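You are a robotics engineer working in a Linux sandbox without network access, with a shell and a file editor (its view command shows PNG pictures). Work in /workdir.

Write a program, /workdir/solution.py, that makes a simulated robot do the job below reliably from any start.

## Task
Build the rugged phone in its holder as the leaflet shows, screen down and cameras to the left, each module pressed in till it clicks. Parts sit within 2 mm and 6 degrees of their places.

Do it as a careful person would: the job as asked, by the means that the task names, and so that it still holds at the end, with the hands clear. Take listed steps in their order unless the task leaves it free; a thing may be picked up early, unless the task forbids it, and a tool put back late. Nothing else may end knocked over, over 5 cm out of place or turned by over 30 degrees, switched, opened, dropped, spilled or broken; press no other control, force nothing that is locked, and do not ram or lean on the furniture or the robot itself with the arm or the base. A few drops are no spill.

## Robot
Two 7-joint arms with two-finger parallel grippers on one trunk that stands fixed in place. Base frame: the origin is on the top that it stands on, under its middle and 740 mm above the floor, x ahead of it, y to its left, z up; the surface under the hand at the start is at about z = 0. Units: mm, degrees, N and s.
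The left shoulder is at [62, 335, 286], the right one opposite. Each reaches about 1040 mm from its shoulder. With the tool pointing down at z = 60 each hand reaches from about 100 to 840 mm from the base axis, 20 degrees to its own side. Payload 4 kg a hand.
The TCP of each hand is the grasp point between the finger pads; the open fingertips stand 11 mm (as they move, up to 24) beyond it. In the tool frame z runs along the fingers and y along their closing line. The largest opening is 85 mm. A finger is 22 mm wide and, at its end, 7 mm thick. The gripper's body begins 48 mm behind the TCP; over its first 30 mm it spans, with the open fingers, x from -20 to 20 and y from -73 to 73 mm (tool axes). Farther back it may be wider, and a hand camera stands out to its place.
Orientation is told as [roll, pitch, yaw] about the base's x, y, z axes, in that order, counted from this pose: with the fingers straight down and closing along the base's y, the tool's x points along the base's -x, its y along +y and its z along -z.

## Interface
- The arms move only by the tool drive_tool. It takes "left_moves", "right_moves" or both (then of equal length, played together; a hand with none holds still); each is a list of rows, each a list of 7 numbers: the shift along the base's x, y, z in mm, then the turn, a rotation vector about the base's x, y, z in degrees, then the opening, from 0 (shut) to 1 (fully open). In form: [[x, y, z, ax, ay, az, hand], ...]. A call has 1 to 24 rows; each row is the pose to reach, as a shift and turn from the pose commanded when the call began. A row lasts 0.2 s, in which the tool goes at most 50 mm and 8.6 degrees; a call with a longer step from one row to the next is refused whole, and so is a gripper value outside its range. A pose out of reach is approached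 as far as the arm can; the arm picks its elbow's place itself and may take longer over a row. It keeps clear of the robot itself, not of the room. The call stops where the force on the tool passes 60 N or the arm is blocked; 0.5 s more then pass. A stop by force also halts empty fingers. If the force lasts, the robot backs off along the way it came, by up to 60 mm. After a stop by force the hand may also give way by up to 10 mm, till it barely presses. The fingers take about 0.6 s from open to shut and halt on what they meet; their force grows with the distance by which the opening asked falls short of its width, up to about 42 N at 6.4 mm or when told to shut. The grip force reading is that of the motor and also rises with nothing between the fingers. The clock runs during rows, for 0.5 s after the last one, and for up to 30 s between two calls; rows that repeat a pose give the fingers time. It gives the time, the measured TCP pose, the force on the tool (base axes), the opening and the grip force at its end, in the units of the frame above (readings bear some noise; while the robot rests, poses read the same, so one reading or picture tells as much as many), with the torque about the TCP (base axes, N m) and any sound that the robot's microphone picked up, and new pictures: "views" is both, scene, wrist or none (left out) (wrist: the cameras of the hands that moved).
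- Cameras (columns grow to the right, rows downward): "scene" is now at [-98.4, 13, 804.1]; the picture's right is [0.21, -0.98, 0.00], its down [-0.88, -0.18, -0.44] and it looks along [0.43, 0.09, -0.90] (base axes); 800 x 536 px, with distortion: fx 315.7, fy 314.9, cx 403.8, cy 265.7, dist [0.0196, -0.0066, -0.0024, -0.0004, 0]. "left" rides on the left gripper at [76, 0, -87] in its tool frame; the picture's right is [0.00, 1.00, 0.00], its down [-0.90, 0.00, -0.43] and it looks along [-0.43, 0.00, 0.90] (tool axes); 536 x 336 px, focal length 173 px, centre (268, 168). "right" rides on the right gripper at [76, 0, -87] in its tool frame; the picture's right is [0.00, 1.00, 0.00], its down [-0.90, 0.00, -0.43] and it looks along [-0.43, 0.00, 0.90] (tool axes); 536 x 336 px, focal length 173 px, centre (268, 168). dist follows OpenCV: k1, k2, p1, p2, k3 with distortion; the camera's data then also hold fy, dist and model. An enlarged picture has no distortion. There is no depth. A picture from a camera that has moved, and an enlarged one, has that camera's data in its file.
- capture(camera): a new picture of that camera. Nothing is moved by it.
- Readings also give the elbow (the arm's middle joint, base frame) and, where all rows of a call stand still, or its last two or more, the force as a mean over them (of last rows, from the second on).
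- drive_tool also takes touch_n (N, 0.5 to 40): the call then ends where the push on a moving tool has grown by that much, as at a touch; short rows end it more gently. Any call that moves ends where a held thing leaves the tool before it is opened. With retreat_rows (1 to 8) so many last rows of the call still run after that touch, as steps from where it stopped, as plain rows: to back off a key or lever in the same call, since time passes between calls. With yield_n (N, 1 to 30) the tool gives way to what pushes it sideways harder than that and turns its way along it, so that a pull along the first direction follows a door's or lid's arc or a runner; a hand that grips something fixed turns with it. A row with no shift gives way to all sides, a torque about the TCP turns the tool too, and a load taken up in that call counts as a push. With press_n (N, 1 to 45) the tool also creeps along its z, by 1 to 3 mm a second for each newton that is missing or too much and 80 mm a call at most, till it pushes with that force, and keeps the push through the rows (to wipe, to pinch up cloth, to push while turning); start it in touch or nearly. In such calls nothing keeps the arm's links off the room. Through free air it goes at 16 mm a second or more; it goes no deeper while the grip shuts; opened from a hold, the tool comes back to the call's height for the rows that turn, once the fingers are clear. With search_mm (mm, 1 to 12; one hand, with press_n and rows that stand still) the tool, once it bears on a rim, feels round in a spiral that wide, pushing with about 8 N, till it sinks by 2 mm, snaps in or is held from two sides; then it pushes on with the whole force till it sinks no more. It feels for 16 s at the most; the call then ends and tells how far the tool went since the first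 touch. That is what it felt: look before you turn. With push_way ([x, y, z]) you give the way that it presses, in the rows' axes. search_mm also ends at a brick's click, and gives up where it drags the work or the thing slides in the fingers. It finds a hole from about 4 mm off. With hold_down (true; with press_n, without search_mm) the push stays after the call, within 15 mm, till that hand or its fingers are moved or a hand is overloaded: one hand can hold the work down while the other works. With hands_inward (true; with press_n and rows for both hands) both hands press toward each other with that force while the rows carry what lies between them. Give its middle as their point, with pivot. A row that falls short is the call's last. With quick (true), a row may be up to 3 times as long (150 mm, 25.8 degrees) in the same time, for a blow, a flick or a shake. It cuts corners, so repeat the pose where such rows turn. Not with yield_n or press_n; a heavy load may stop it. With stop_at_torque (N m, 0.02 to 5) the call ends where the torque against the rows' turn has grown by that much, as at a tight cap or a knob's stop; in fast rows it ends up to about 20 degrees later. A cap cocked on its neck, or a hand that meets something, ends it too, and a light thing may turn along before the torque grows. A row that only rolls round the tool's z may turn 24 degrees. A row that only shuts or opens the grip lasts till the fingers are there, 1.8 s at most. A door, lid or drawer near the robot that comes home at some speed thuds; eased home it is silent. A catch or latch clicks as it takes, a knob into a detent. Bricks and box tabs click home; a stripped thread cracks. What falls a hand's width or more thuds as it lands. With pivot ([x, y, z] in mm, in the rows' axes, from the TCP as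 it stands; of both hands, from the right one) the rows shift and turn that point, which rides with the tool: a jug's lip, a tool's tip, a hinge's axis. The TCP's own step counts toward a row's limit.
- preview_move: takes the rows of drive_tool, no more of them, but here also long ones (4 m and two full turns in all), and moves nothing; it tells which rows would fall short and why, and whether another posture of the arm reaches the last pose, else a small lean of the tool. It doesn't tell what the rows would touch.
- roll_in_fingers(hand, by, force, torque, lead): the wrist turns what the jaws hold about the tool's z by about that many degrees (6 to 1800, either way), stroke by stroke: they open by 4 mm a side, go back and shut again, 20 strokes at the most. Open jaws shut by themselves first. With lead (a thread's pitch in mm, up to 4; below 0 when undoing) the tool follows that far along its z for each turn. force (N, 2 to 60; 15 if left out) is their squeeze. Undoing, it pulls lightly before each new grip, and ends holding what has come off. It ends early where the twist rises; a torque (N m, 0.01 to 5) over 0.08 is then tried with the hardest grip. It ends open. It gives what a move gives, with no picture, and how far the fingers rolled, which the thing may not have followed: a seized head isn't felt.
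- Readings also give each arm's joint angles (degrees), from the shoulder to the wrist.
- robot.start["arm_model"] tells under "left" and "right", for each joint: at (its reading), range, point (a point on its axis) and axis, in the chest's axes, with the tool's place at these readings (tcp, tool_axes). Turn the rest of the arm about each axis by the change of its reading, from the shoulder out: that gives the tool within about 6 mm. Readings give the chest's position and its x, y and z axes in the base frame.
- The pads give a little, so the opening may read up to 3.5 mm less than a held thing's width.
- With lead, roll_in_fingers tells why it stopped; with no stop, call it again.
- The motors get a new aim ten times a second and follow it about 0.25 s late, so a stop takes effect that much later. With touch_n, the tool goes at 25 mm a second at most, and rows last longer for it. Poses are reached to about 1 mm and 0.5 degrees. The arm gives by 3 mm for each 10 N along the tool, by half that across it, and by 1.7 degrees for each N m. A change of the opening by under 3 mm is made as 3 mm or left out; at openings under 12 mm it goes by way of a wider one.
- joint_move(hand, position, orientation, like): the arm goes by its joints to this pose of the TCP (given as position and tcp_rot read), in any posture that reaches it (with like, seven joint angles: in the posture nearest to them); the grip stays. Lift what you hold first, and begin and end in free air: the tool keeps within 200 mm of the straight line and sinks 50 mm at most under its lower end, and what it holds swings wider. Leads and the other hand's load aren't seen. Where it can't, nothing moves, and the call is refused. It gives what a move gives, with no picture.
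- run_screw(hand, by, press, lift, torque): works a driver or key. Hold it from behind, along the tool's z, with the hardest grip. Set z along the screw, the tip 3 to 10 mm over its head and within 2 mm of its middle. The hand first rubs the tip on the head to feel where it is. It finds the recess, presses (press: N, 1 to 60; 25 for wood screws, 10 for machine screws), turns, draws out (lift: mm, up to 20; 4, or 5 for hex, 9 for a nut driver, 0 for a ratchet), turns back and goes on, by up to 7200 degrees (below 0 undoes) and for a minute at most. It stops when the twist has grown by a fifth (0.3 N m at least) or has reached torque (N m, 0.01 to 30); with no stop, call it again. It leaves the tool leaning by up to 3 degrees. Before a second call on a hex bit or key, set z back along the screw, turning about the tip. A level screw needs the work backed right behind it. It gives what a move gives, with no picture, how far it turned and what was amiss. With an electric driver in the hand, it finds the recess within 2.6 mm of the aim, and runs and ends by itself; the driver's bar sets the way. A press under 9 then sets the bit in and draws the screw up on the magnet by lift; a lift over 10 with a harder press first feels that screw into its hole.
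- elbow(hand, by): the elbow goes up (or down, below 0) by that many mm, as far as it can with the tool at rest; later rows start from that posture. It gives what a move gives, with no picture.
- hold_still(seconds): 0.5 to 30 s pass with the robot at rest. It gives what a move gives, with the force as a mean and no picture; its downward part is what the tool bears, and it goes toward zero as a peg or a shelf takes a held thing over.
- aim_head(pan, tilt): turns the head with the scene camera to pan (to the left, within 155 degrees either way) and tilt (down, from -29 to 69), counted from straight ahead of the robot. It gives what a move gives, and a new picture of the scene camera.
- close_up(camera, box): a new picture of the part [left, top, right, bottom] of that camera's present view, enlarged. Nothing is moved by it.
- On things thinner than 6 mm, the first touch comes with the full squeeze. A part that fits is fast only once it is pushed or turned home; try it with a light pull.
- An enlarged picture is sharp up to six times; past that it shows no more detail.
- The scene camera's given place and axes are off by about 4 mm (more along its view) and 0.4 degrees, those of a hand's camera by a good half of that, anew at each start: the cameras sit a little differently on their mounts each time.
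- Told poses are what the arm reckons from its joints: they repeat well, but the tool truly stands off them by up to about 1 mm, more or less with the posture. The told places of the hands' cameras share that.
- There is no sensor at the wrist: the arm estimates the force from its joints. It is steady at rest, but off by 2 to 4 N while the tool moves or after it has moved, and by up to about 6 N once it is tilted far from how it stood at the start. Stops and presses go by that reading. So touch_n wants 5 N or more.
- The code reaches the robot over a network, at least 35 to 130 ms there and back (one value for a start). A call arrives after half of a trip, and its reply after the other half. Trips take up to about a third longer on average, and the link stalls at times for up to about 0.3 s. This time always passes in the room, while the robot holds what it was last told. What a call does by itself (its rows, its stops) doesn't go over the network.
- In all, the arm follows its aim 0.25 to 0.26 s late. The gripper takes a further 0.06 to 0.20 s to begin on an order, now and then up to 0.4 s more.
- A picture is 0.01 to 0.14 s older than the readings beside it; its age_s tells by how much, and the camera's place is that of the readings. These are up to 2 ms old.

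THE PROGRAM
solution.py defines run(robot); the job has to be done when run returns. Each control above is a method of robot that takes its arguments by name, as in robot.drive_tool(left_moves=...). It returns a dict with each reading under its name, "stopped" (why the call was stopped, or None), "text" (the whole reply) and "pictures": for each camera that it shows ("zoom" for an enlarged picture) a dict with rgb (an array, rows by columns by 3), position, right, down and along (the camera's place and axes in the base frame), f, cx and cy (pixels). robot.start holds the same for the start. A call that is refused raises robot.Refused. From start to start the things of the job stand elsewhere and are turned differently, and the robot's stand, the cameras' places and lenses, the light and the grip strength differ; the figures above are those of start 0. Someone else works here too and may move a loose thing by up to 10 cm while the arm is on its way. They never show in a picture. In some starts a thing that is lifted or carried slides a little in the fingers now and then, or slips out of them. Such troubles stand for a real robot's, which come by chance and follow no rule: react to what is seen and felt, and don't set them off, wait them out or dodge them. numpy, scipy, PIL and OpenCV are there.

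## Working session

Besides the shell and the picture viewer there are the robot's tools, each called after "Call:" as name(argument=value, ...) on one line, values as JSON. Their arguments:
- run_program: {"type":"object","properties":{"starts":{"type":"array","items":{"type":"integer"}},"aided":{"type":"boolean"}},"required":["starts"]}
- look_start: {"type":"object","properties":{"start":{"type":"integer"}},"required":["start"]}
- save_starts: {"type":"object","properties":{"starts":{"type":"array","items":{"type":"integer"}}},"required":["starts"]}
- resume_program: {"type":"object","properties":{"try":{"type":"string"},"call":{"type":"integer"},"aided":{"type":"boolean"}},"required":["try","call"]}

Start 0 reads:
time_s: 0.0
left_position: [455.7, 62.3, 278.9]
left_tcp_rot: [0.0, 0.0, 0.0]
left_wrist_force: [0.0, 0.0, 0.0]
left_ft_torque: [0.0, 0.0, 0.0]
left_opening: 85.3
left_finger_force: 0.0
left_joint angles: [21.8, 25.8, -19.1, 80.0, 8.4, 75.6, 138.8]
left_elbow: [231.1, 267.9, 666.2]
right_position: [470.5, -272.0, 292.6]
right_tcp_rot: [0.0, 0.1, 0.0]
right_wrist_force: [0.0, 0.0, 0.0]
right_ft_torque: [0.0, 0.0, 0.0]
right_opening: 85.3
right_finger_force: 0.0
right_joint angles: [-38.4, 37.5, -81.4, 89.2, 37.1, 85.5, 135.7]
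right_elbow: [250.3, -495.0, 622.8]
chest position: [0.2, -0.1, 286.0]
chest axes: [[1.0, -0.0002, 0.0], [0.0002, 1.0, 0.0], [0.0, 0.0, 1.0]]
head pan, tilt: [11.9, 63.6]
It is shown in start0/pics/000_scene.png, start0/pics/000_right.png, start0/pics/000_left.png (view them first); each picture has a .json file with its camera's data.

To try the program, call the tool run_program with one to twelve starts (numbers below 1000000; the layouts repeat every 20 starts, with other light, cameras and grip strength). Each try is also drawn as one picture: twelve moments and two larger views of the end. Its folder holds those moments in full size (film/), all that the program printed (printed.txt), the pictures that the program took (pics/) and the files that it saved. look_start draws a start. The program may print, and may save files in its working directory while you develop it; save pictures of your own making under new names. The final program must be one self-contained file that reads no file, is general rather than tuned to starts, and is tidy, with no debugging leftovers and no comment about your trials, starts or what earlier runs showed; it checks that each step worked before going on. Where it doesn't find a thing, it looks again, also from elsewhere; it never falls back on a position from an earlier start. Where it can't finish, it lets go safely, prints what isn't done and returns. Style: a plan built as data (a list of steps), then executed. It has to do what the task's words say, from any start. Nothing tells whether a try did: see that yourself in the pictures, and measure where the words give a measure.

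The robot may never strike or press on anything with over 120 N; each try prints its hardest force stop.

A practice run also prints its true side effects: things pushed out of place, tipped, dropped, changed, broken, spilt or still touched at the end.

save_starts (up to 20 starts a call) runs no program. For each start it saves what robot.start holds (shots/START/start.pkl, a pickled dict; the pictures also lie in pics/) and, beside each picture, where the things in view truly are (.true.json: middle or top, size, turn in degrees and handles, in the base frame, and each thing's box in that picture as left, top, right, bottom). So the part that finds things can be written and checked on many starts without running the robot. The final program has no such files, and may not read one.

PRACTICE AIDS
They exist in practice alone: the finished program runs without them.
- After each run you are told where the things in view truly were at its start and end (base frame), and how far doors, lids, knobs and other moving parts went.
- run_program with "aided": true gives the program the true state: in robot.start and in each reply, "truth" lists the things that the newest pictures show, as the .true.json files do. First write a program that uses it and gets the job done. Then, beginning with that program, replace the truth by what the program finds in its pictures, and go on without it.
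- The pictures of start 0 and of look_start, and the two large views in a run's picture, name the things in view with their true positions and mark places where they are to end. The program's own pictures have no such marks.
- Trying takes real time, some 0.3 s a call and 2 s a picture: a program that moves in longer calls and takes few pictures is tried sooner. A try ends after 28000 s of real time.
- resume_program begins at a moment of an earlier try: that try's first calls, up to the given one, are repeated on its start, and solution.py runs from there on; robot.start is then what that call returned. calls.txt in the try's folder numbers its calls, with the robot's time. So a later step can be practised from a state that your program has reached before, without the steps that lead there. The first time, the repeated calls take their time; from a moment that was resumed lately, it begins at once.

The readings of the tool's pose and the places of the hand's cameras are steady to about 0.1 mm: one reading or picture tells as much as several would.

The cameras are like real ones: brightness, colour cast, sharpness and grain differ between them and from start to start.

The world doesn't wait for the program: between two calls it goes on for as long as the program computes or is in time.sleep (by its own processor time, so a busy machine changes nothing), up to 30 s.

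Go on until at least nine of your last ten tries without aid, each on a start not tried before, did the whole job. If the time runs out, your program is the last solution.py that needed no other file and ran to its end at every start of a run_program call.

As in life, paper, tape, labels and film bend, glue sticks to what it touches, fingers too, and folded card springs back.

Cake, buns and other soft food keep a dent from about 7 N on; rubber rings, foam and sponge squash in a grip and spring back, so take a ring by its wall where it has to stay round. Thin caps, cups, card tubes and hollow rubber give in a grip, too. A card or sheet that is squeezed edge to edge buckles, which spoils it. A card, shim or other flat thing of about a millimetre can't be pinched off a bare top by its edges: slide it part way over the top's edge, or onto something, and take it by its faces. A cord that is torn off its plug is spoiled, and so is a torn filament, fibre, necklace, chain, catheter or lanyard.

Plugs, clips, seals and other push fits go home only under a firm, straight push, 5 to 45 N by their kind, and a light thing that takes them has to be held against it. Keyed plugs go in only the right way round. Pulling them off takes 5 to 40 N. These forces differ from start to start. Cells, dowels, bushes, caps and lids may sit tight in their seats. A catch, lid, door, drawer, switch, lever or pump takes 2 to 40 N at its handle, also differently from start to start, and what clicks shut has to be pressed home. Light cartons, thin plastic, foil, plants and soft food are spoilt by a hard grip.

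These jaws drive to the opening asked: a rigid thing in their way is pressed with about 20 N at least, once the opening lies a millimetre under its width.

```bash
cd /workdir; ls -laR . | head -50; cat start0/pics/*.json
```

```text
.:
total 16
drwxr-xr-x  4 agent agent 4096 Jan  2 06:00 .
drwxr-xr-x 22 root  root  4096 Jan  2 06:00 ..
drwxr-xr-x  2 agent agent 4096 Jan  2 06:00 pics
drwxr-xr-x  3 agent agent 4096 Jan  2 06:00 start0

./pics:
total 8
drwxr-xr-x 2 agent agent 4096 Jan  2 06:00 .
drwxr-xr-x 4 agent agent 4096 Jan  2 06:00 ..

./start0:
total 12
drwxr-xr-x 3 agent agent 4096 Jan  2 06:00 .
drwxr-xr-x 4 agent agent 4096 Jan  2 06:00 ..
drwxr-xr-x 2 agent agent 4096 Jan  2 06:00 pics

./start0/pics:
total 1172
drwxr-xr-x 2 agent agent   4096 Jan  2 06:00 .
drwxr-xr-x 3 agent agent   4096 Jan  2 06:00 ..
-rw-r--r-- 1 agent agent    192 Jan  1  1970 000_left.json
-rw-r--r-- 1 agent agent 297666 Jan  1  1970 000_left.png
-rw-r--r-- 1 agent agent    193 Jan  1  1970 000_right.json
-rw-r--r-- 1 agent agent 287864 Jan  1  1970 000_right.png
-rw-r--r-- 1 agent agent    274 Jan  1  1970 000_scene.json
-rw-r--r-- 1 agent agent 589240 Jan  1  1970 000_scene.png
{"position": [380.3, 62.7, 366.5], "right": [0.0001, 1.0, -0.0009], "down": [0.9027, 0.0003, 0.4302], "along": [0.4302, -0.0009, -0.9027], "f": 172.6, "cx": 268.0, "cy": 168.0, "age_s": 0.049}{"position": [394.5, -271.0, 380.7], "right": [0.0007, 1.0, 0.0001], "down": [0.9036, -0.0007, 0.4286], "along": [0.4286, -0.0002, -0.9036], "f": 172.6, "cx": 268.0, "cy": 168.0, "age_s": 0.05}{"position": [-98.4, 13.0, 804.1], "right": [0.2061, -0.9785, 0.0], "down": [-0.8768, -0.1847, -0.4439], "along": [0.4343, 0.0915, -0.8961], "f": 315.7, "cx": 403.8, "cy": 265.7, "fy": 314.9, "dist": [0.0196, -0.0066, -0.0024, -0.0004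, 0], "model": "radial", "age_s": 0.032}
```

View /workdir/start0/pics/000_scene.png

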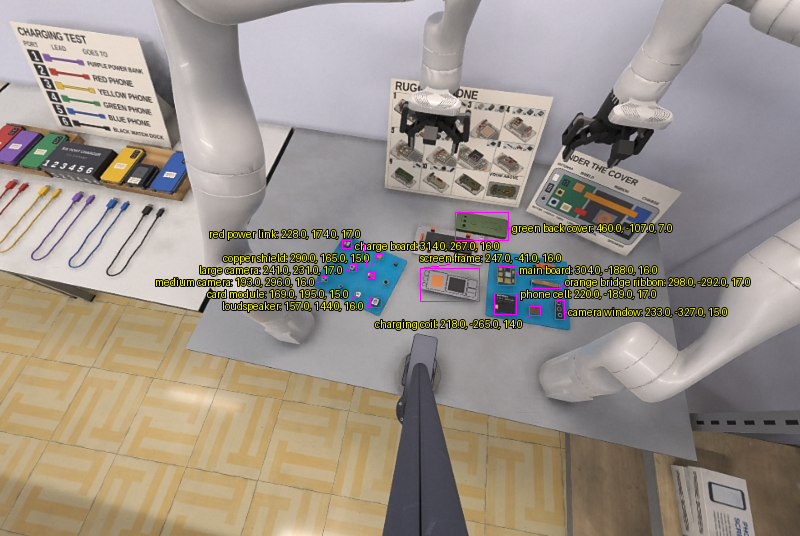

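View /workdir/start0/pics/000_right.png

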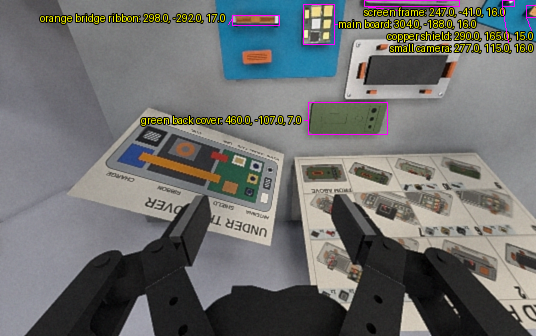

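View /workdir/start0/pics/000_left.png

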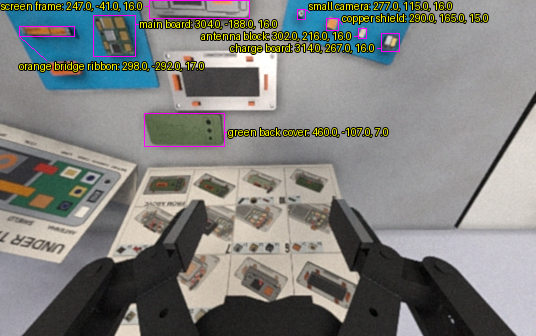

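Call:
save_starts(starts=[0,1,2,3,4,5,6,7,8,9,10,11,12,13,14,15,16,17,18,19])

```text
shots/0: start.pkl, pics/000_scene.true.json, pics/000_right.true.json, pics/000_left.true.json
shots/1: start.pkl, pics/000_scene.true.json, pics/000_right.true.json, pics/000_left.true.json
shots/2: start.pkl, pics/000_scene.true.json, pics/000_right.true.json, pics/000_left.true.json
shots/3: start.pkl, pics/000_scene.true.json, pics/000_right.true.json, pics/000_left.true.json
shots/4: start.pkl, pics/000_scene.true.json, pics/000_right.true.json, pics/000_left.true.json
shots/5: start.pkl, pics/000_scene.true.json, pics/000_right.true.json, pics/000_left.true.json
shots/6: start.pkl, pics/000_scene.true.json, pics/000_right.true.json, pics/000_left.true.json
shots/7: start.pkl, pics/000_scene.true.json, pics/000_right.true.json, pics/000_left.true.json
shots/8: start.pkl, pics/000_scene.true.json, pics/000_right.true.json, pics/000_left.true.json
shots/9: start.pkl, pics/000_scene.true.json, pics/000_right.true.json, pics/000_left.true.json
shots/10: start.pkl, pics/000_scene.true.json, pics/000_right.true.json, pics/000_left.true.json
shots/11: start.pkl, pics/000_scene.true.json, pics/000_right.true.json, pics/000_left.true.json
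shots/12: start.pkl, pics/000_scene.true.json, pics/000_right.true.json, pics/000_left.true.json
shots/13: start.pkl, pics/000_scene.true.json, pics/000_right.true.json, pics/000_left.true.json
shots/14: start.pkl, pics/000_scene.true.json, pics/000_right.true.json, pics/000_left.true.json
shots/15: start.pkl, pics/000_scene.true.json, pics/000_right.true.json, pics/000_left.true.json
shots/16: start.pkl, pics/000_scene.true.json, pics/000_right.true.json, pics/000_left.true.json
shots/17: start.pkl, pics/000_scene.true.json, pics/000_right.true.json, pics/000_left.true.json
shots/18: start.pkl, pics/000_scene.true.json, pics/000_right.true.json, pics/000_left.true.json
shots/19: start.pkl, pics/000_scene.true.json, pics/000_right.true.json, pics/000_left.true.json
```

```bash
cd /workdir; ls; ls shots/0 shots/0/pics; cat shots/0/pics/*scene*.true.json; nproc; free -g; python3 -c "import cv2, scipy, numpy, sys; print(cv2.__version__, scipy.__version__, numpy.__version__, sys.version)"; pip list 2>/dev/null
```

```text
pics
shots
start0
shots/0:
pics
start.pkl

shots/0/pics:
000_left.json
000_left.png
000_left.true.json
000_right.json
000_right.png
000_right.true.json
000_scene.json
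000_scene.png
000_scene.true.json
{"time_s": 0.0, "things": [{"name": "screen frame", "centre": [247.0, -41.0, 16.0], "size": [152.0, 64.0, 6.0], "yaw": -91.0, "tilt": 0, "foot_top_z": [13.0, 19.0], "box": [420, 268, 479, 301]}, {"name": "antenna block", "centre": [302.0, 216.0, 16.0], "size": [8.0, 11.0, 5.0], "yaw": -111.0, "tilt": 0, "foot_top_z": [13.0, 18.0]}, {"name": "main board", "centre": [304.0, -188.0, 16.0], "size": [48.0, 52.0, 6.0], "yaw": -88.0, "tilt": 0, "foot_top_z": [13.0, 19.0], "box": [497, 266, 515, 285]}, {"name": "charge board", "centre": [314.0, 267.0, 16.0], "size": [21.0, 22.0, 6.0], "yaw": -99.0, "tilt": 0, "foot_top_z": [13.0, 19.0], "box": [342, 240, 351, 248]}, {"name": "loudspeaker", "centre": [157.0, 144.0, 16.0], "size": [21.0, 22.0, 6.0], "yaw": -102.0, "tilt": 0, "foot_top_z": [13.0, 19.0], "box": [370, 297, 381, 307]}, {"name": "copper shield", "centre": [290.0, 165.0, 15.0], "size": [14.0, 12.0, 4.0], "yaw": -106.0, "tilt": 0, "foot_top_z": [13.0, 17.0], "box": [376, 254, 383, 259]}, {"name": "card module", "centre": [169.0, 195.0, 15.0], "size": [14.0, 12.0, 4.0], "yaw": -98.0, "tilt": 0, "foot_top_z": [13.0, 17.0], "box": [355, 291, 361, 297]}, {"name": "large camera", "centre": [241.0, 231.0, 17.0], "size": [13.0, 13.0, 7.0], "yaw": -105.0, "tilt": 0, "foot_top_z": [13.0, 20.0], "box": [349, 264, 356, 271]}, {"name": "medium camera", "centre": [193.0, 296.0, 16.0], "size": [11.0, 11.0, 7.0], "yaw": -111.0, "tilt": 0, "foot_top_z": [13.0, 20.0], "box": [321, 276, 327, 281]}, {"name": "small camera", "centre": [277.0, 115.0, 16.0], "size": [9.0, 9.0, 6.0], "yaw": -103.0, "tilt": 0, "foot_top_z": [13.0, 19.0]}, {"name": "phone cell", "centre": [220.0, -189.0, 17.0], "size": [52.0, 48.0, 7.0], "yaw": -90.0, "tilt": 0, "foot_top_z": [13.0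, 20.0], "box": [494, 293, 516, 314]}, {"name": "charging coil", "centre": [218.0, -265.0, 14.0], "size": [26.0, 22.0, 3.0], "yaw": -87.0, "tilt": 0, "foot_top_z": [13.0, 16.0], "box": [529, 306, 540, 315]}, {"name": "red power link", "centre": [228.0, 174.0, 17.0], "size": [18.0, 10.0, 7.0], "yaw": -104.0, "tilt": 0, "foot_top_z": [13.0, 20.0], "box": [367, 272, 374, 278]}, {"name": "orange bridge ribbon", "centre": [298.0, -292.0, 17.0], "size": [76.0, 10.0, 8.0], "yaw": -91.0, "tilt": 0, "foot_top_z": [13.0, 21.0], "box": [531, 279, 561, 288]}, {"name": "green back cover", "centre": [460.0, -107.0, 7.0], "size": [152.0, 64.0, 13.0], "yaw": -91.0, "tilt": 0, "foot_top_z": [0.0, 13.0], "box": [455, 212, 508, 240]}, {"name": "camera window", "centre": [233.0, -327.0, 15.0], "size": [18.0, 50.0, 4.0], "yaw": -85.0, "tilt": 0, "foot_top_z": [13.0, 17.0], "box": [555, 300, 564, 319]}]}2
               total        used        free      shared  buff/cache   available
Mem:               3           0           3           0           0           3
Swap:              0           0           0
4.12.0 1.16.1 2.3.5 3.13.15 (main, Aug  5 2026, 12:25:43) [GCC 15.3.0]
```

```bash
cd /workdir; cat > solution.py <<'EOF'
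import numpy as np
def run(robot):
    print(robot.start.keys())
    print(robot.start.get('truth'))
    print(robot.start['arm_model'])
    r = robot.close_up(camera='scene', box=[380,70,560,215])
    print(r['text'])
    r = robot.close_up(camera='scene', box=[520,140,690,260])
    r = robot.close_up(camera='scene', box=[400,200,540,310])
    r = robot.close_up(camera='scene', box=[300,225,420,325])
    r = robot.close_up(camera='scene', box=[475,245,595,335])
    r = robot.close_up(camera='right', box=[285,140,536,336])
    r = robot.close_up(camera='right', box=[60,95,290,250])
    r = robot.close_up(camera='left', box=[130,0,300,160])
    r = robot.close_up(camera='left', box=[100,155,380,336])
EOF
python3 - <<'EOF'
import json,glob,pickle
for s in range(20):
    d=json.load(open(f'/workdir/shots/{s}/pics/000_scene.true.json'))
    print(s, len(d['things']))
    for t in d['things']:
        print('   ',t['name'],t['centre'],t['size'],t['yaw'])
    if s>3: break
EOF
```

```text
0 16
    screen frame [247.0, -41.0, 16.0] [152.0, 64.0, 6.0] -91.0
    antenna block [302.0, 216.0, 16.0] [8.0, 11.0, 5.0] -111.0
    main board [304.0, -188.0, 16.0] [48.0, 52.0, 6.0] -88.0
    charge board [314.0, 267.0, 16.0] [21.0, 22.0, 6.0] -99.0
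    loudspeaker [157.0, 144.0, 16.0] [21.0, 22.0, 6.0] -102.0
    copper shield [290.0, 165.0, 15.0] [14.0, 12.0, 4.0] -106.0
    card module [169.0, 195.0, 15.0] [14.0, 12.0, 4.0] -98.0
    large camera [241.0, 231.0, 17.0] [13.0, 13.0, 7.0] -105.0
    medium camera [193.0, 296.0, 16.0] [11.0, 11.0, 7.0] -111.0
    small camera [277.0, 115.0, 16.0] [9.0, 9.0, 6.0] -103.0
    phone cell [220.0, -189.0, 17.0] [52.0, 48.0, 7.0] -90.0
    charging coil [218.0, -265.0, 14.0] [26.0, 22.0, 3.0] -87.0
    red power link [228.0, 174.0, 17.0] [18.0, 10.0, 7.0] -104.0
    orange bridge ribbon [298.0, -292.0, 17.0] [76.0, 10.0, 8.0] -91.0
    green back cover [460.0, -107.0, 7.0] [152.0, 64.0, 13.0] -91.0
    camera window [233.0, -327.0, 15.0] [18.0, 50.0, 4.0] -85.0
1 16
    screen frame [240.0, 130.0, 16.0] [152.0, 64.0, 6.0] -67.0
    earpiece [274.0, 520.0, 16.0] [8.0, 14.0, 5.0] -108.0
    antenna block [324.0, 457.0, 16.0] [8.0, 11.0, 5.0] -108.0
    main board [349.0, -25.0, 16.0] [48.0, 52.0, 6.0] -95.0
    charge board [334.0, 508.0, 16.0] [21.0, 22.0, 6.0] -97.0
    loudspeaker [183.0, 379.0, 16.0] [21.0, 22.0, 6.0] -100.0
    copper shield [314.0, 406.0, 15.0] [14.0, 12.0, 4.0] -103.0
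    large camera [264.0, 469.0, 17.0] [13.0, 13.0, 7.0] -102.0
    small camera [304.0, 355.0, 16.0] [9.0, 9.0, 6.0] -101.0
    phone cell [265.0, -17.0, 17.0] [52.0, 48.0, 7.0] -96.0
    charging coil [254.0, -92.0, 14.0] [26.0, 22.0, 3.0] -93.0
    red power link [252.0, 412.0, 17.0] [18.0, 10.0, 7.0] -102.0
    orange bridge ribbon [331.0, -128.0, 17.0] [76.0, 10.0, 8.0] -97.0
    green back cover [464.0, 255.0, 7.0] [152.0, 64.0, 13.0] -73.0
    camera window [262.0, -155.0, 15.0] [18.0, 50.0, 4.0] -91.0
    fingerprint reader [243.0, 367.0, 15.0] [12.0, 12.0, 4.0] -107.0
2 16
    screen frame [247.0, -31.0, 16.0] [152.0, 64.0, 6.0] -104.0
    earpiece [244.0, 287.0, 16.0] [8.0, 14.0, 5.0] -79.0
    main board [296.0, -245.0, 16.0] [48.0, 52.0, 6.0] -88.0
    charge board [303.0, 306.0, 16.0] [21.0, 22.0, 6.0] -67.0
    loudspeaker [234.0, 119.0, 16.0] [21.0, 22.0, 6.0] -70.0
    copper shield [336.0, 207.0, 15.0] [14.0, 12.0, 4.0] -74.0
    card module [218.0, 168.0, 15.0] [14.0, 12.0, 4.0] -66.0
    large camera [261.0, 237.0, 17.0] [13.0, 13.0, 7.0] -73.0
    medium camera [185.0, 267.0, 16.0] [11.0, 11.0, 7.0] -79.0
    small camera [352.0, 158.0, 16.0] [9.0, 9.0, 6.0] -71.0
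    phone cell [212.0, -247.0, 17.0] [52.0, 48.0, 7.0] -89.0
    charging coil [210.0, -323.0, 14.0] [26.0, 22.0, 3.0] -86.0
    red power link [279.0, 182.0, 17.0] [18.0, 10.0, 7.0] -72.0
    orange bridge ribbon [291.0, -349.0, 17.0] [76.0, 10.0, 8.0] -90.0
    green back cover [475.0, -76.0, 7.0] [152.0, 64.0, 13.0] -108.0
    camera window [226.0, -385.0, 15.0] [18.0, 50.0, 4.0] -84.0
3 16
    screen frame [186.0, 244.0, 16.0] [152.0, 64.0, 6.0] -81.0
    vibration coin motor [309.0, 474.0, 15.0] [9.0, 9.0, 4.0] -86.0
    earpiece [363.0, 535.0, 16.0] [8.0, 14.0, 5.0] -89.0
    antenna block [432.0, 492.0, 16.0] [8.0, 11.0, 5.0] -89.0
    main board [290.0, -32.0, 16.0] [48.0, 52.0, 6.0] -118.0
    charge board [424.0, 544.0, 16.0] [21.0, 22.0, 6.0] -77.0
    loudspeaker [324.0, 371.0, 16.0] [21.0, 22.0, 6.0] -80.0
    copper shield [439.0, 441.0, 15.0] [14.0, 12.0, 4.0] -84.0
    card module [317.0, 423.0, 15.0] [14.0, 12.0, 4.0] -76.0
    large camera [371.0, 483.0, 17.0] [13.0, 13.0, 7.0] -83.0
    medium camera [302.0, 526.0, 16.0] [11.0, 11.0, 7.0] -89.0
    small camera [447.0, 389.0, 16.0] [9.0, 9.0, 6.0] -81.0
    phone cell [216.0, 9.0, 17.0] [52.0, 48.0, 7.0] -120.0
    charging coil [176.0, -55.0, 14.0] [26.0, 22.0, 3.0] -117.0
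    red power link [379.0, 426.0, 17.0] [18.0, 10.0, 7.0] -82.0
    orange bridge ribbon [232.0, -119.0, 17.0] [76.0, 10.0, 8.0] -121.0
4 16
    screen frame [220.0, -3.0, 16.0] [152.0, 64.0, 6.0] -95.0
    vibration coin motor [275.0, 300.0, 15.0] [9.0, 9.0, 4.0] -110.0
    earpiece [348.0, 335.0, 16.0] [8.0, 14.0, 5.0] -112.0
    antenna block [395.0, 268.0, 16.0] [8.0, 11.0, 5.0] -112.0
    main board [367.0, -212.0, 16.0] [48.0, 52.0, 6.0] -116.0
    charge board [408.0, 319.0, 16.0] [21.0, 22.0, 6.0] -101.0
    loudspeaker [248.0, 200.0, 16.0] [21.0, 22.0, 6.0] -104.0
    copper shield [381.0, 218.0, 15.0] [14.0, 12.0, 4.0] -107.0
    card module [261.0, 250.0, 15.0] [14.0, 12.0, 4.0] -100.0
    large camera [335.0, 284.0, 17.0] [13.0, 13.0, 7.0] -106.0
    medium camera [288.0, 351.0, 16.0] [11.0, 11.0, 7.0] -112.0
    small camera [368.0, 168.0, 16.0] [9.0, 9.0, 6.0] -105.0
    phone cell [292.0, -174.0, 17.0] [52.0, 48.0, 7.0] -117.0
    charging coil [255.0, -240.0, 14.0] [26.0, 22.0, 3.0] -115.0
    red power link [320.0, 228.0, 17.0] [18.0, 10.0, 7.0] -105.0
    orange bridge ribbon [314.0, -301.0, 17.0] [76.0, 10.0, 8.0] -119.0
```

Call:
run_program(starts=[0], aided=true)

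```text
start 0: the program ran to its end; ended at 1 s after 9 calls; force stops 0; side effects: none; picture: runs/002_start0/film.png
truly, at the start (base frame, mm): screen frame middle [247.0, -41.0, 16.0], turned -91.0 degrees; antenna block middle [302.0, 216.0, 16.0], turned -111.0 degrees; main board middle [304.0, -188.0, 16.0], turned -88.0 degrees; charge board middle [314.0, 267.0, 16.0], turned -99.0 degrees; loudspeaker middle [157.0, 144.0, 16.0], turned -102.0 degrees; copper shield middle [290.0, 165.0, 15.0], turned -106.0 degrees; card module middle [169.0, 195.0, 15.0], turned -98.0 degrees; large camera middle [241.0, 231.0, 17.0], turned -105.0 degrees; medium camera middle [193.0, 296.0, 16.0], turned -111.0 degrees; small camera middle [277.0, 115.0, 16.0], turned -103.0 degrees; phone cell middle [220.0, -189.0, 17.0], turned -90.0 degrees; charging coil middle [218.0, -265.0, 14.0], turned -87.0 degrees; red power link middle [228.0, 174.0, 17.0], turned -104.0 degrees; orange bridge ribbon middle [298.0, -292.0, 17.0], turned -91.0 degrees; green back cover middle [460.0, -107.0, 7.0], turned -91.0 degrees; camera window middle [233.0, -327.0, 15.0], turned -85.0 degrees
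truly, at the end (base frame, mm): screen frame middle [247.0, -41.0, 16.0], turned -91.0 degrees; antenna block middle [302.0, 216.0, 16.0], turned -111.0 degrees; main board middle [304.0, -188.0, 16.0], turned -88.0 degrees; charge board middle [314.0, 267.0, 16.0], turned -99.0 degrees; loudspeaker middle [157.0, 144.0, 16.0], turned -102.0 degrees; copper shield middle [290.0, 165.0, 15.0], turned -106.0 degrees; card module middle [169.0, 195.0, 15.0], turned -98.0 degrees; large camera middle [241.0, 231.0, 17.0], turned -105.0 degrees; medium camera middle [193.0, 296.0, 16.0], turned -111.0 degrees; small camera middle [277.0, 115.0, 16.0], turned -103.0 degrees; phone cell middle [220.0, -189.0, 17.0], turned -90.0 degrees; charging coil middle [218.0, -265.0, 14.0], turned -87.0 degrees; red power link middle [228.0, 174.0, 17.0], turned -104.0 degrees; orange bridge ribbon middle [298.0, -292.0, 17.0], turned -91.0 degrees; green back cover middle [460.0, -107.0, 7.0], turned -91.0 degrees; camera window middle [233.0, -327.0, 15.0], turned -85.0 degrees
t_top_z': [13.0, 20.0]}, {'name': 'small camera', 'centre': [277.0, 115.0, 16.0], 'size': [9.0, 9.0, 6.0], 'yaw': -103.0, 'tilt': 0, 'foot_top_z': [13.0, 19.0]}, {'name': 'phone cell', 'centre': [220.0, -189.0, 17.0], 'size': [52.0, 48.0, 7.0], 'yaw': -90.0, 'tilt': 0, 'foot_top_z': [13.0, 20.0]}, {'name': 'charging coil', 'centre': [218.0, -265.0, 14.0], 'size': [26.0, 22.0, 3.0], 'yaw': -87.0, 'tilt': 0, 'foot_top_z': [13.0, 16.0]}, {'name': 'red power link', 'centre': [228.0, 174.0, 17.0], 'size': [18.0, 10.0, 7.0], 'yaw': -104.0, 'tilt': 0, 'foot_top_z': [13.0, 20.0]}, {'name': 'orange bridge ribbon', 'centre': [298.0, -292.0, 17.0], 'size': [76.0, 10.0, 8.0], 'yaw': -91.0, 'tilt': 0, 'foot_top_z': [13.0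, 21.0]}, {'name': 'green back cover', 'centre': [460.0, -107.0, 7.0], 'size': [152.0, 64.0, 13.0], 'yaw': -91.0, 'tilt': 0, 'foot_top_z': [0.0, 13.0]}, {'name': 'camera window', 'centre': [233.0, -327.0, 15.0], 'size': [18.0, 50.0, 4.0], 'yaw': -85.0, 'tilt': 0, 'foot_top_z': [13.0, 17.0]}]
{'left': {'at': [21.75, 25.81, -19.08, 79.97, 8.44, 75.61, 138.84], 'range': [[-175.0, 175.0], [-126.0, 126.0], [-175.0, 175.0], [2.0, 145.0], [-175.0, 175.0], [-117.0, 117.0], [-175.0, 175.0]], 'point': [[60.0, 330.0, -128.3], [62.0, 335.0, 0.0], [149.4, 307.0, 189.4], [230.5, 268.1, 379.7], [378.5, 130.3, 328.9], [455.7, 62.7, 302.6], [455.5, 62.5, 135.1]], 'axis': [[0.0, 0.0, -1.0], [0.3706, 0.9288, 0.0], [0.4043, -0.1613, 0.9003], [0.6236, 0.7687, -0.1423], [0.7292, -0.6376, -0.2483], [0.6582, 0.7529, -0.0002], [0.0, -0.0002, -1.0]], 'slides': [False, False, False, False, False, False, False], 'tcp': [455.5, 62.5, -6.9], 'tool_axes': [[-1.0, 0.0, 0.0], [0.0, 1.0, -0.0002], [0.0, -0.0002, -1.0]]}, 'right': {'at': [-38.45, 37.54, -81.43, 89.19, 37.09, 85.49, 135.73], 'range': [[-175.0, 175.0], [-126.0, 126.0], [-175.0, 175.0], [2.0, 145.0], [-175.0, 175.0], [-117.0, 117.0], [-175.0, 175.0]], 'point': [[60.0, -330.0, -128.3], [56.7, -334.2, 0.0], [153.1, -418.9, 166.9], [250.1, -494.8, 337.5], [395.7, -345.9, 324.8], [471.2, -272.1, 316.4], [470.8, -271.9, 148.9]], 'axis': [[0.0, 0.0, 1.0], [0.6218, 0.7832, 0.0], [-0.4772, 0.3788, -0.793], [-0.5214, 0.6043, 0.6025], [-0.7141, -0.6955, 0.0796], [-0.6976, 0.7165, 0.0016], [0.0018, -0.0006, 1.0]], 'slides': [False, False, False, False, False, False, False], 'tcp': [470.5, -271.8, 6.9], 'tool_axes': [[-1.0, 0.0005, 0.0018], [0.0005, 1.0, 0.0006], [-0.0018, 0.0006, -1.0]]}}
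3.74 times; it has an f, cx and cy of its own
```

```bash
cd /workdir; ls -R runs/002_start0; cat runs/002_start0/calls.txt; head -c 1500 runs/002_start0/printed.txt; cat runs/002_start0/pics/001*.json
```

```text
runs/002_start0:
calls.txt
film
film.png
pics
printed.txt
solution.py

runs/002_start0/film:
00_0s.png
01_0s.png
02_0s.png
03_0s.png
04_0s.png
05_0s.png
06_1s.png
07_1s.png
08_1s.png
09_1s.png
10_1s.png
11_1s.png

runs/002_start0/pics:
000_left.json
000_left.png
000_right.json
000_right.png
000_scene.json
000_scene.png
001_zoom.json
001_zoom.png
002_zoom.json
002_zoom.png
003_zoom.json
003_zoom.png
004_zoom.json
004_zoom.png
005_zoom.json
005_zoom.png
006_zoom.json
006_zoom.png
007_zoom.json
007_zoom.png
008_zoom.json
008_zoom.png
009_zoom.json
009_zoom.png
1 0.1 s close_up
2 0.1 s close_up
3 0.2 s close_up
4 0.3 s close_up
5 0.3 s close_up
6 0.4 s close_up
7 0.5 s close_up
8 0.6 s close_up
9 0.6 s close_up
dict_keys(['stopped', 'text', 'time_s', 'left_position', 'left_tcp_rot', 'left_wrist_force', 'left_ft_torque', 'left_opening', 'left_finger_force', 'left_joint angles', 'left_elbow', 'right_position', 'right_tcp_rot', 'right_wrist_force', 'right_ft_torque', 'right_opening', 'right_finger_force', 'right_joint angles', 'right_elbow', 'chest position', 'chest axes', 'head pan, tilt', 'truth', 'pictures', 'arm_model'])
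[{'name': 'screen frame', 'centre': [247.0, -41.0, 16.0], 'size': [152.0, 64.0, 6.0], 'yaw': -91.0, 'tilt': 0, 'foot_top_z': [13.0, 19.0]}, {'name': 'antenna block', 'centre': [302.0, 216.0, 16.0], 'size': [8.0, 11.0, 5.0], 'yaw': -111.0, 'tilt': 0, 'foot_top_z': [13.0, 18.0]}, {'name': 'main board', 'centre': [304.0, -188.0, 16.0], 'size': [48.0, 52.0, 6.0], 'yaw': -88.0, 'tilt': 0, 'foot_top_z': [13.0, 19.0]}, {'name': 'charge board', 'centre': [314.0, 267.0, 16.0], 'size': [21.0, 22.0, 6.0], 'yaw': -99.0, 'tilt': 0, 'foot_top_z': [13.0, 19.0]}, {'name': 'loudspeaker', 'centre': [157.0, 144.0, 16.0], 'size': [21.0, 22.0, 6.0], 'yaw': -102.0, 'tilt': 0, 'foot_top_z': [13.0, 19.0]}, {'name': 'copper shield', 'centre': [290.0, 165.0, 15.0], 'size': [14.0, 12.0, 4.0], 'yaw': -106.0, 'tilt': 0, 'foot_top_z': [13.0, 17.0]}, {'name': 'card module', 'centre': [169.0, 195.0, 15.0], 'size': [14.0, 12.0, 4.0], 'yaw': -98.0, 'tilt': 0, 'foot_top_z': [13.0, 17.0]}, {'name': 'large camera', 'centre': [241.0, 231.0, 17.0], 'size': [13.0, 13.0, 7.0], 'yaw': -105.0, 'tilt': 0, 'f{"position": [-98.4, 12.9, 804.1], "right": [0.2063, -0.9785, 0.0], "down": [-0.8768, -0.1849, -0.4439], "along": [0.4343, 0.0916, -0.8961], "f": 1181.0, "cx": 153.7, "cy": 725.9, "age_s": 0.035}
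```

View /workdir/runs/002_start0/film.png

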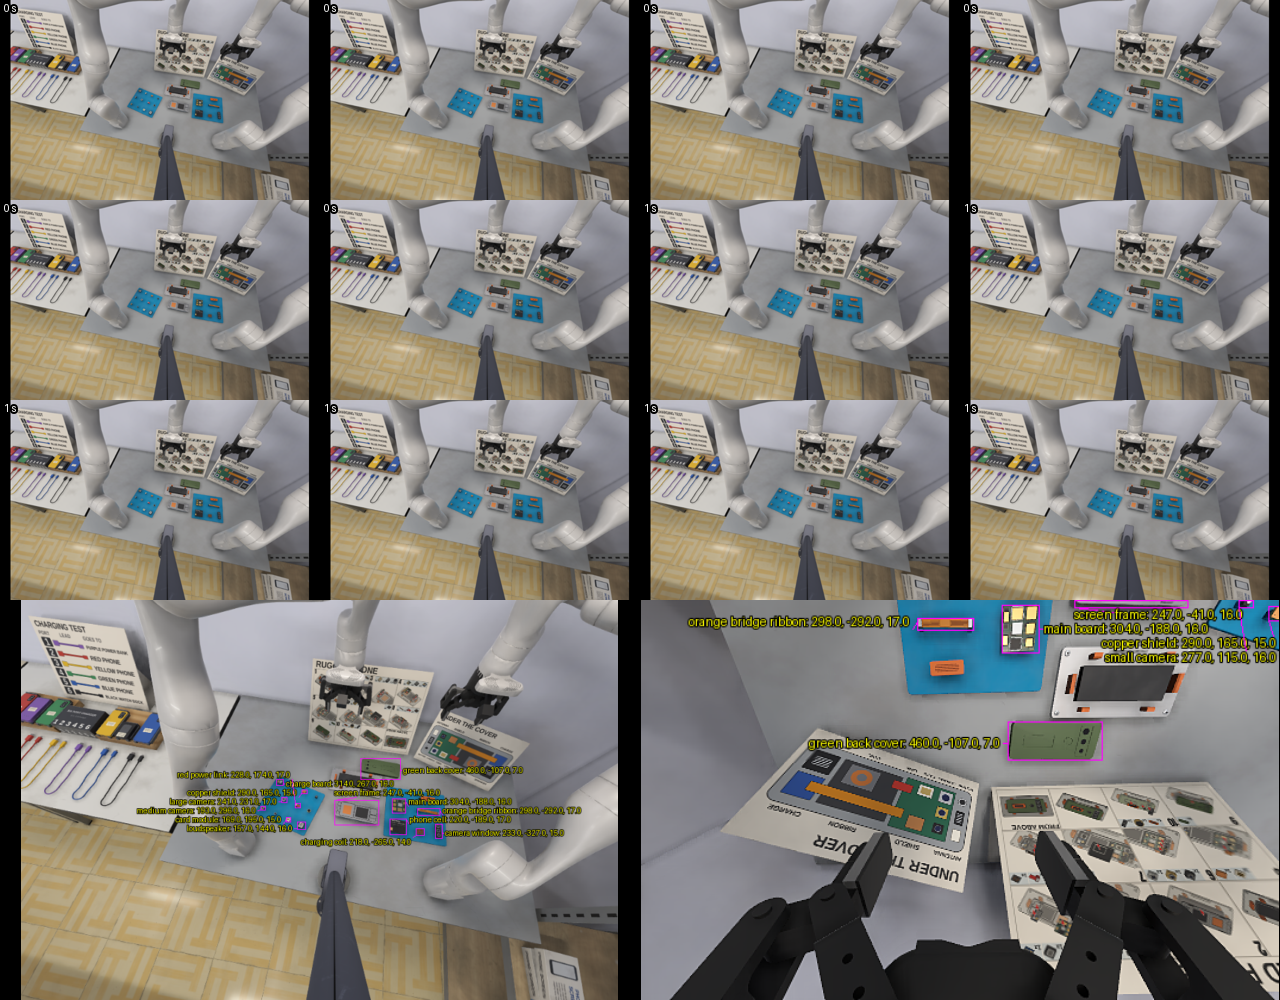

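View /workdir/runs/002_start0/pics/001_zoom.png

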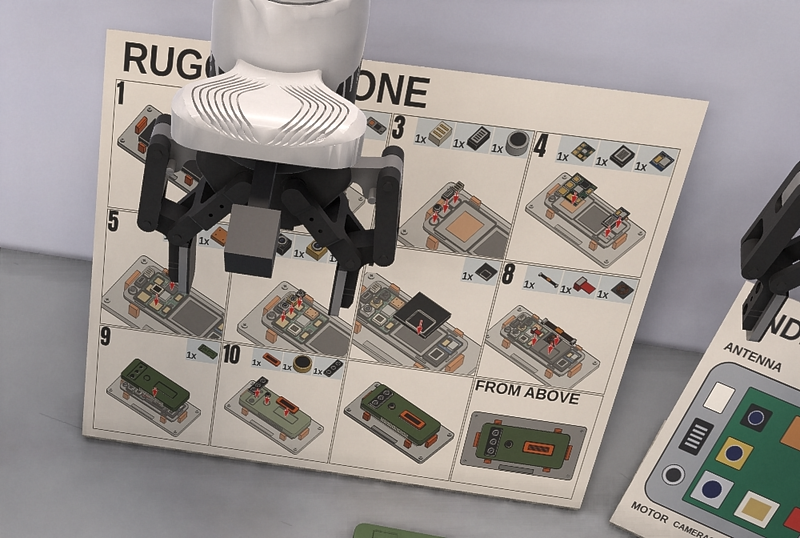

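View /workdir/runs/002_start0/pics/002_zoom.png

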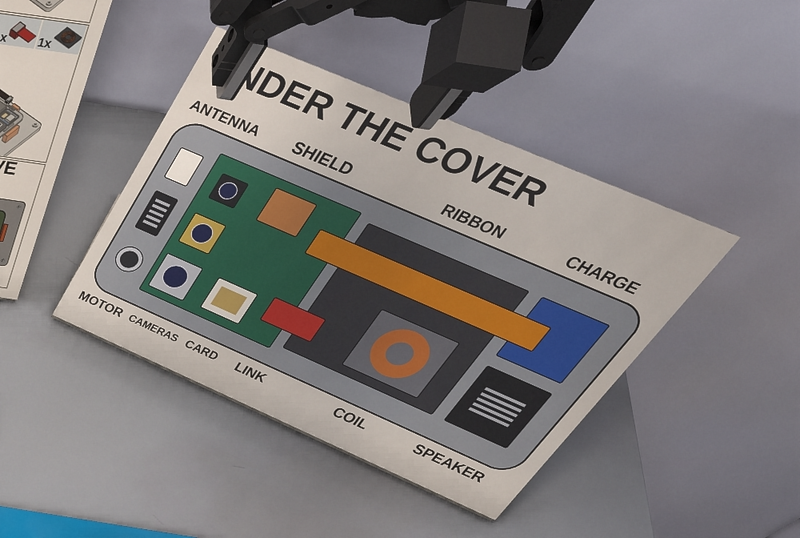

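View /workdir/runs/002_start0/pics/003_zoom.png

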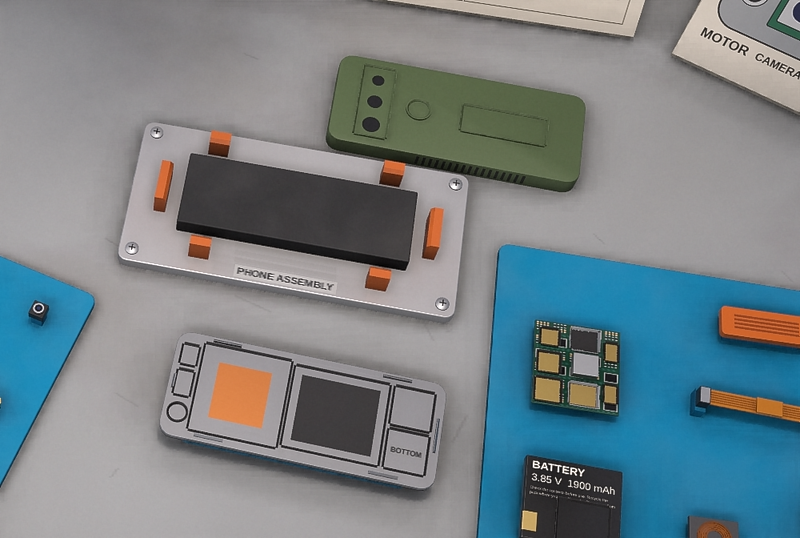

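View /workdir/runs/002_start0/pics/004_zoom.png

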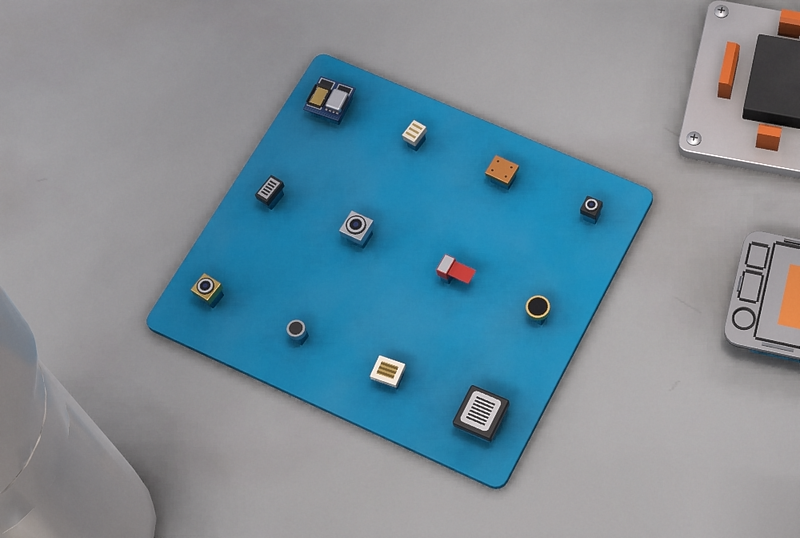

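View /workdir/runs/002_start0/pics/005_zoom.png

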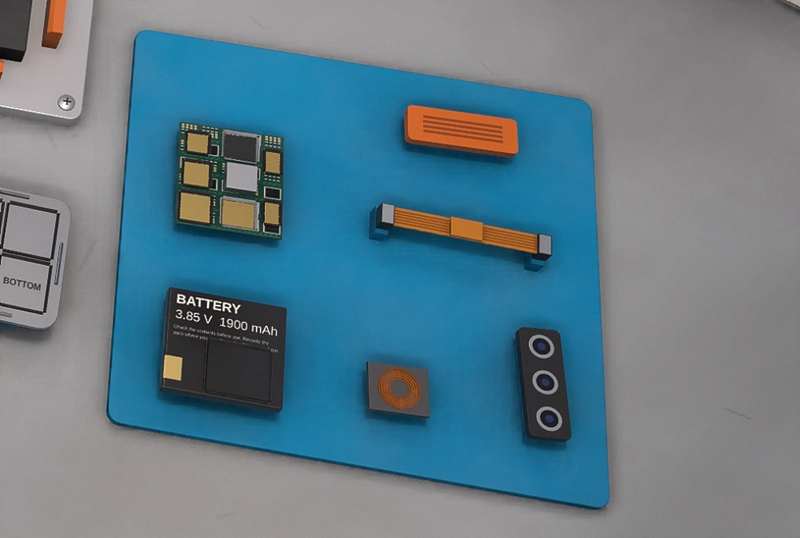

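```bash
cd /workdir; python3 - <<'EOF'
import cv2, numpy as np
ims=[cv2.imread(f'shots/{s}/pics/000_scene.png') for s in range(20)]
print([i.shape for i in ims][:3])
for k in range(2):
    rows=[]
    sel=ims[k*10:(k+1)*10]
    sel=[cv2.resize(i,(640,429)) for i in sel]+[np.zeros((429,640,3),np.uint8)]*2
    rows=[np.hstack(sel[r*3:r*3+3]) for r in range(4)]
    cv2.imwrite(f'pics/m{k}.png',np.vstack(rows))
import pickle
for s in range(20):
    d=pickle.load(open(f'shots/{s}/start.pkl','rb'))
    print(s,d['left_position'],d['right_position'],d['head pan, tilt'],d['pictures']['scene']['position'], d['pictures']['scene']['f'],d['pictures']['left']['f'], d['chest position'])
print(d['pictures']['scene'].keys())
EOF
```

```text
[(536, 800, 3), (536, 800, 3), (536, 800, 3)]
0 [455.7, 62.3, 278.9] [470.5, -272.0, 292.6] [11.9, 63.6] [-98.4  13.  804.1] 315.7 172.6 [0.2, -0.1, 286.0]
1 [426.5, 459.6, 339.0] [375.0, 23.6, 255.8] [14.1, 57.9] [-92.5  16.9 810.7] 347.0 172.6 [-0.0, 0.1, 285.8]
2 [543.1, 33.3, 334.9] [509.9, -371.8, 252.5] [-3.2, 61.2] [-94.2  -3.7 806.9] 363.4 172.6 [0.1, -0.2, 285.6]
3 [476.9, 552.5, 256.2] [376.2, 10.8, 263.1] [12.2, 64.3] [-99.2  13.2 803.5] 334.4 172.6 [0.1, 0.0, 285.8]
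4 [433.6, 153.4, 271.5] [467.4, -277.2, 346.3] [1.9, 61.3] [-94.4   2.2 806.7] 349.8 172.6 [0.2, -0.1, 285.8]
5 [440.8, 131.3, 259.8] [404.3, -219.5, 348.5] [-0.2, 61.6] [-9.470e+01 -3.000e-01  8.064e+02] 345.1 172.6 [-0.2, 0.2, 285.9]
6 [443.7, 118.5, 306.1] [470.4, -272.0, 314.4] [-11.9, 68.8] [-104.9  -11.6  798.8] 327.1 172.6 [-0.1, 0.0, 285.8]
7 [347.3, 498.1, 351.7] [375.8, 17.8, 261.1] [18.2, 63.6] [-100.1   19.6  804.2] 310.1 172.6 [-0.0, 0.0, 285.8]
8 [537.7, 80.3, 333.4] [466.0, -279.7, 298.2] [-6.8, 61.9] [-95.4  -7.7 806.1] 317.8 172.6 [-0.1, -0.1, 285.8]
9 [538.0, 75.7, 299.5] [421.4, -444.7, 312.8] [-8.1, 66.6] [-101.4   -8.4  801. ] 376.9 172.6 [-0.0, -0.1, 285.7]
10 [365.8, 86.1, 338.9] [451.2, -302.9, 316.5] [-5.7, 62.2] [-95.6  -6.4 805.8] 315.2 172.6 [0.1, -0.0, 285.8]
11 [444.2, 117.4, 301.8] [376.1, -264.6, 335.9] [-1.4, 68.8] [-103.7   -1.3  798.8] 376.3 172.6 [-0.1, 0.1, 285.8]
12 [403.8, 479.4, 349.3] [375.6, 21.4, 322.5] [23.8, 61.7] [-100.3   26.4  806.3] 384.8 172.6 [-0.1, 0.0, 285.8]
13 [454.3, 70.0, 241.9] [464.3, -282.4, 249.7] [2.6, 62.7] [-95.9   2.9 805.2] 361.4 172.6 [0.0, 0.1, 285.7]
14 [448.4, 615.8, 299.0] [376.2, 10.9, 290.0] [28.8, 64.6] [-105.8   29.7  803.1] 345.3 172.6 [0.1, -0.1, 285.7]
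15 [513.7, 178.0, 264.3] [436.5, -144.1, 299.7] [-9.3, 67.0] [-102.1   -9.4  800.6] 391.4 172.6 [-0.0, -0.1, 285.7]
16 [480.0, 252.9, 256.1] [490.3, -234.5, 307.1] [1.9, 63.1] [-96.5   2.2 804.7] 409.2 172.6 [0.3, -0.0, 285.8]
17 [470.9, 414.0, 244.3] [376.1, -9.6, 296.3] [19.8, 63.6] [-100.8   21.3  804.2] 410.6 172.6 [-0.3, -0.1, 285.7]
18 [415.7, 469.2, 300.8] [370.4, 62.6, 252.5] [26.4, 59.4] [-99.1  30.3 809. ] 311.6 172.6 [0.1, -0.0, 285.6]
19 [454.6, 70.0, 248.3] [447.4, -307.6, 317.1] [-2.8, 60.7] [-93.7  -3.2 807.4] 345.9 172.6 [0.0, 0.1, 285.9]
dict_keys(['position', 'right', 'down', 'along', 'f', 'cx', 'cy', 'fy', 'dist', 'model', 'age_s', 'rgb'])
```

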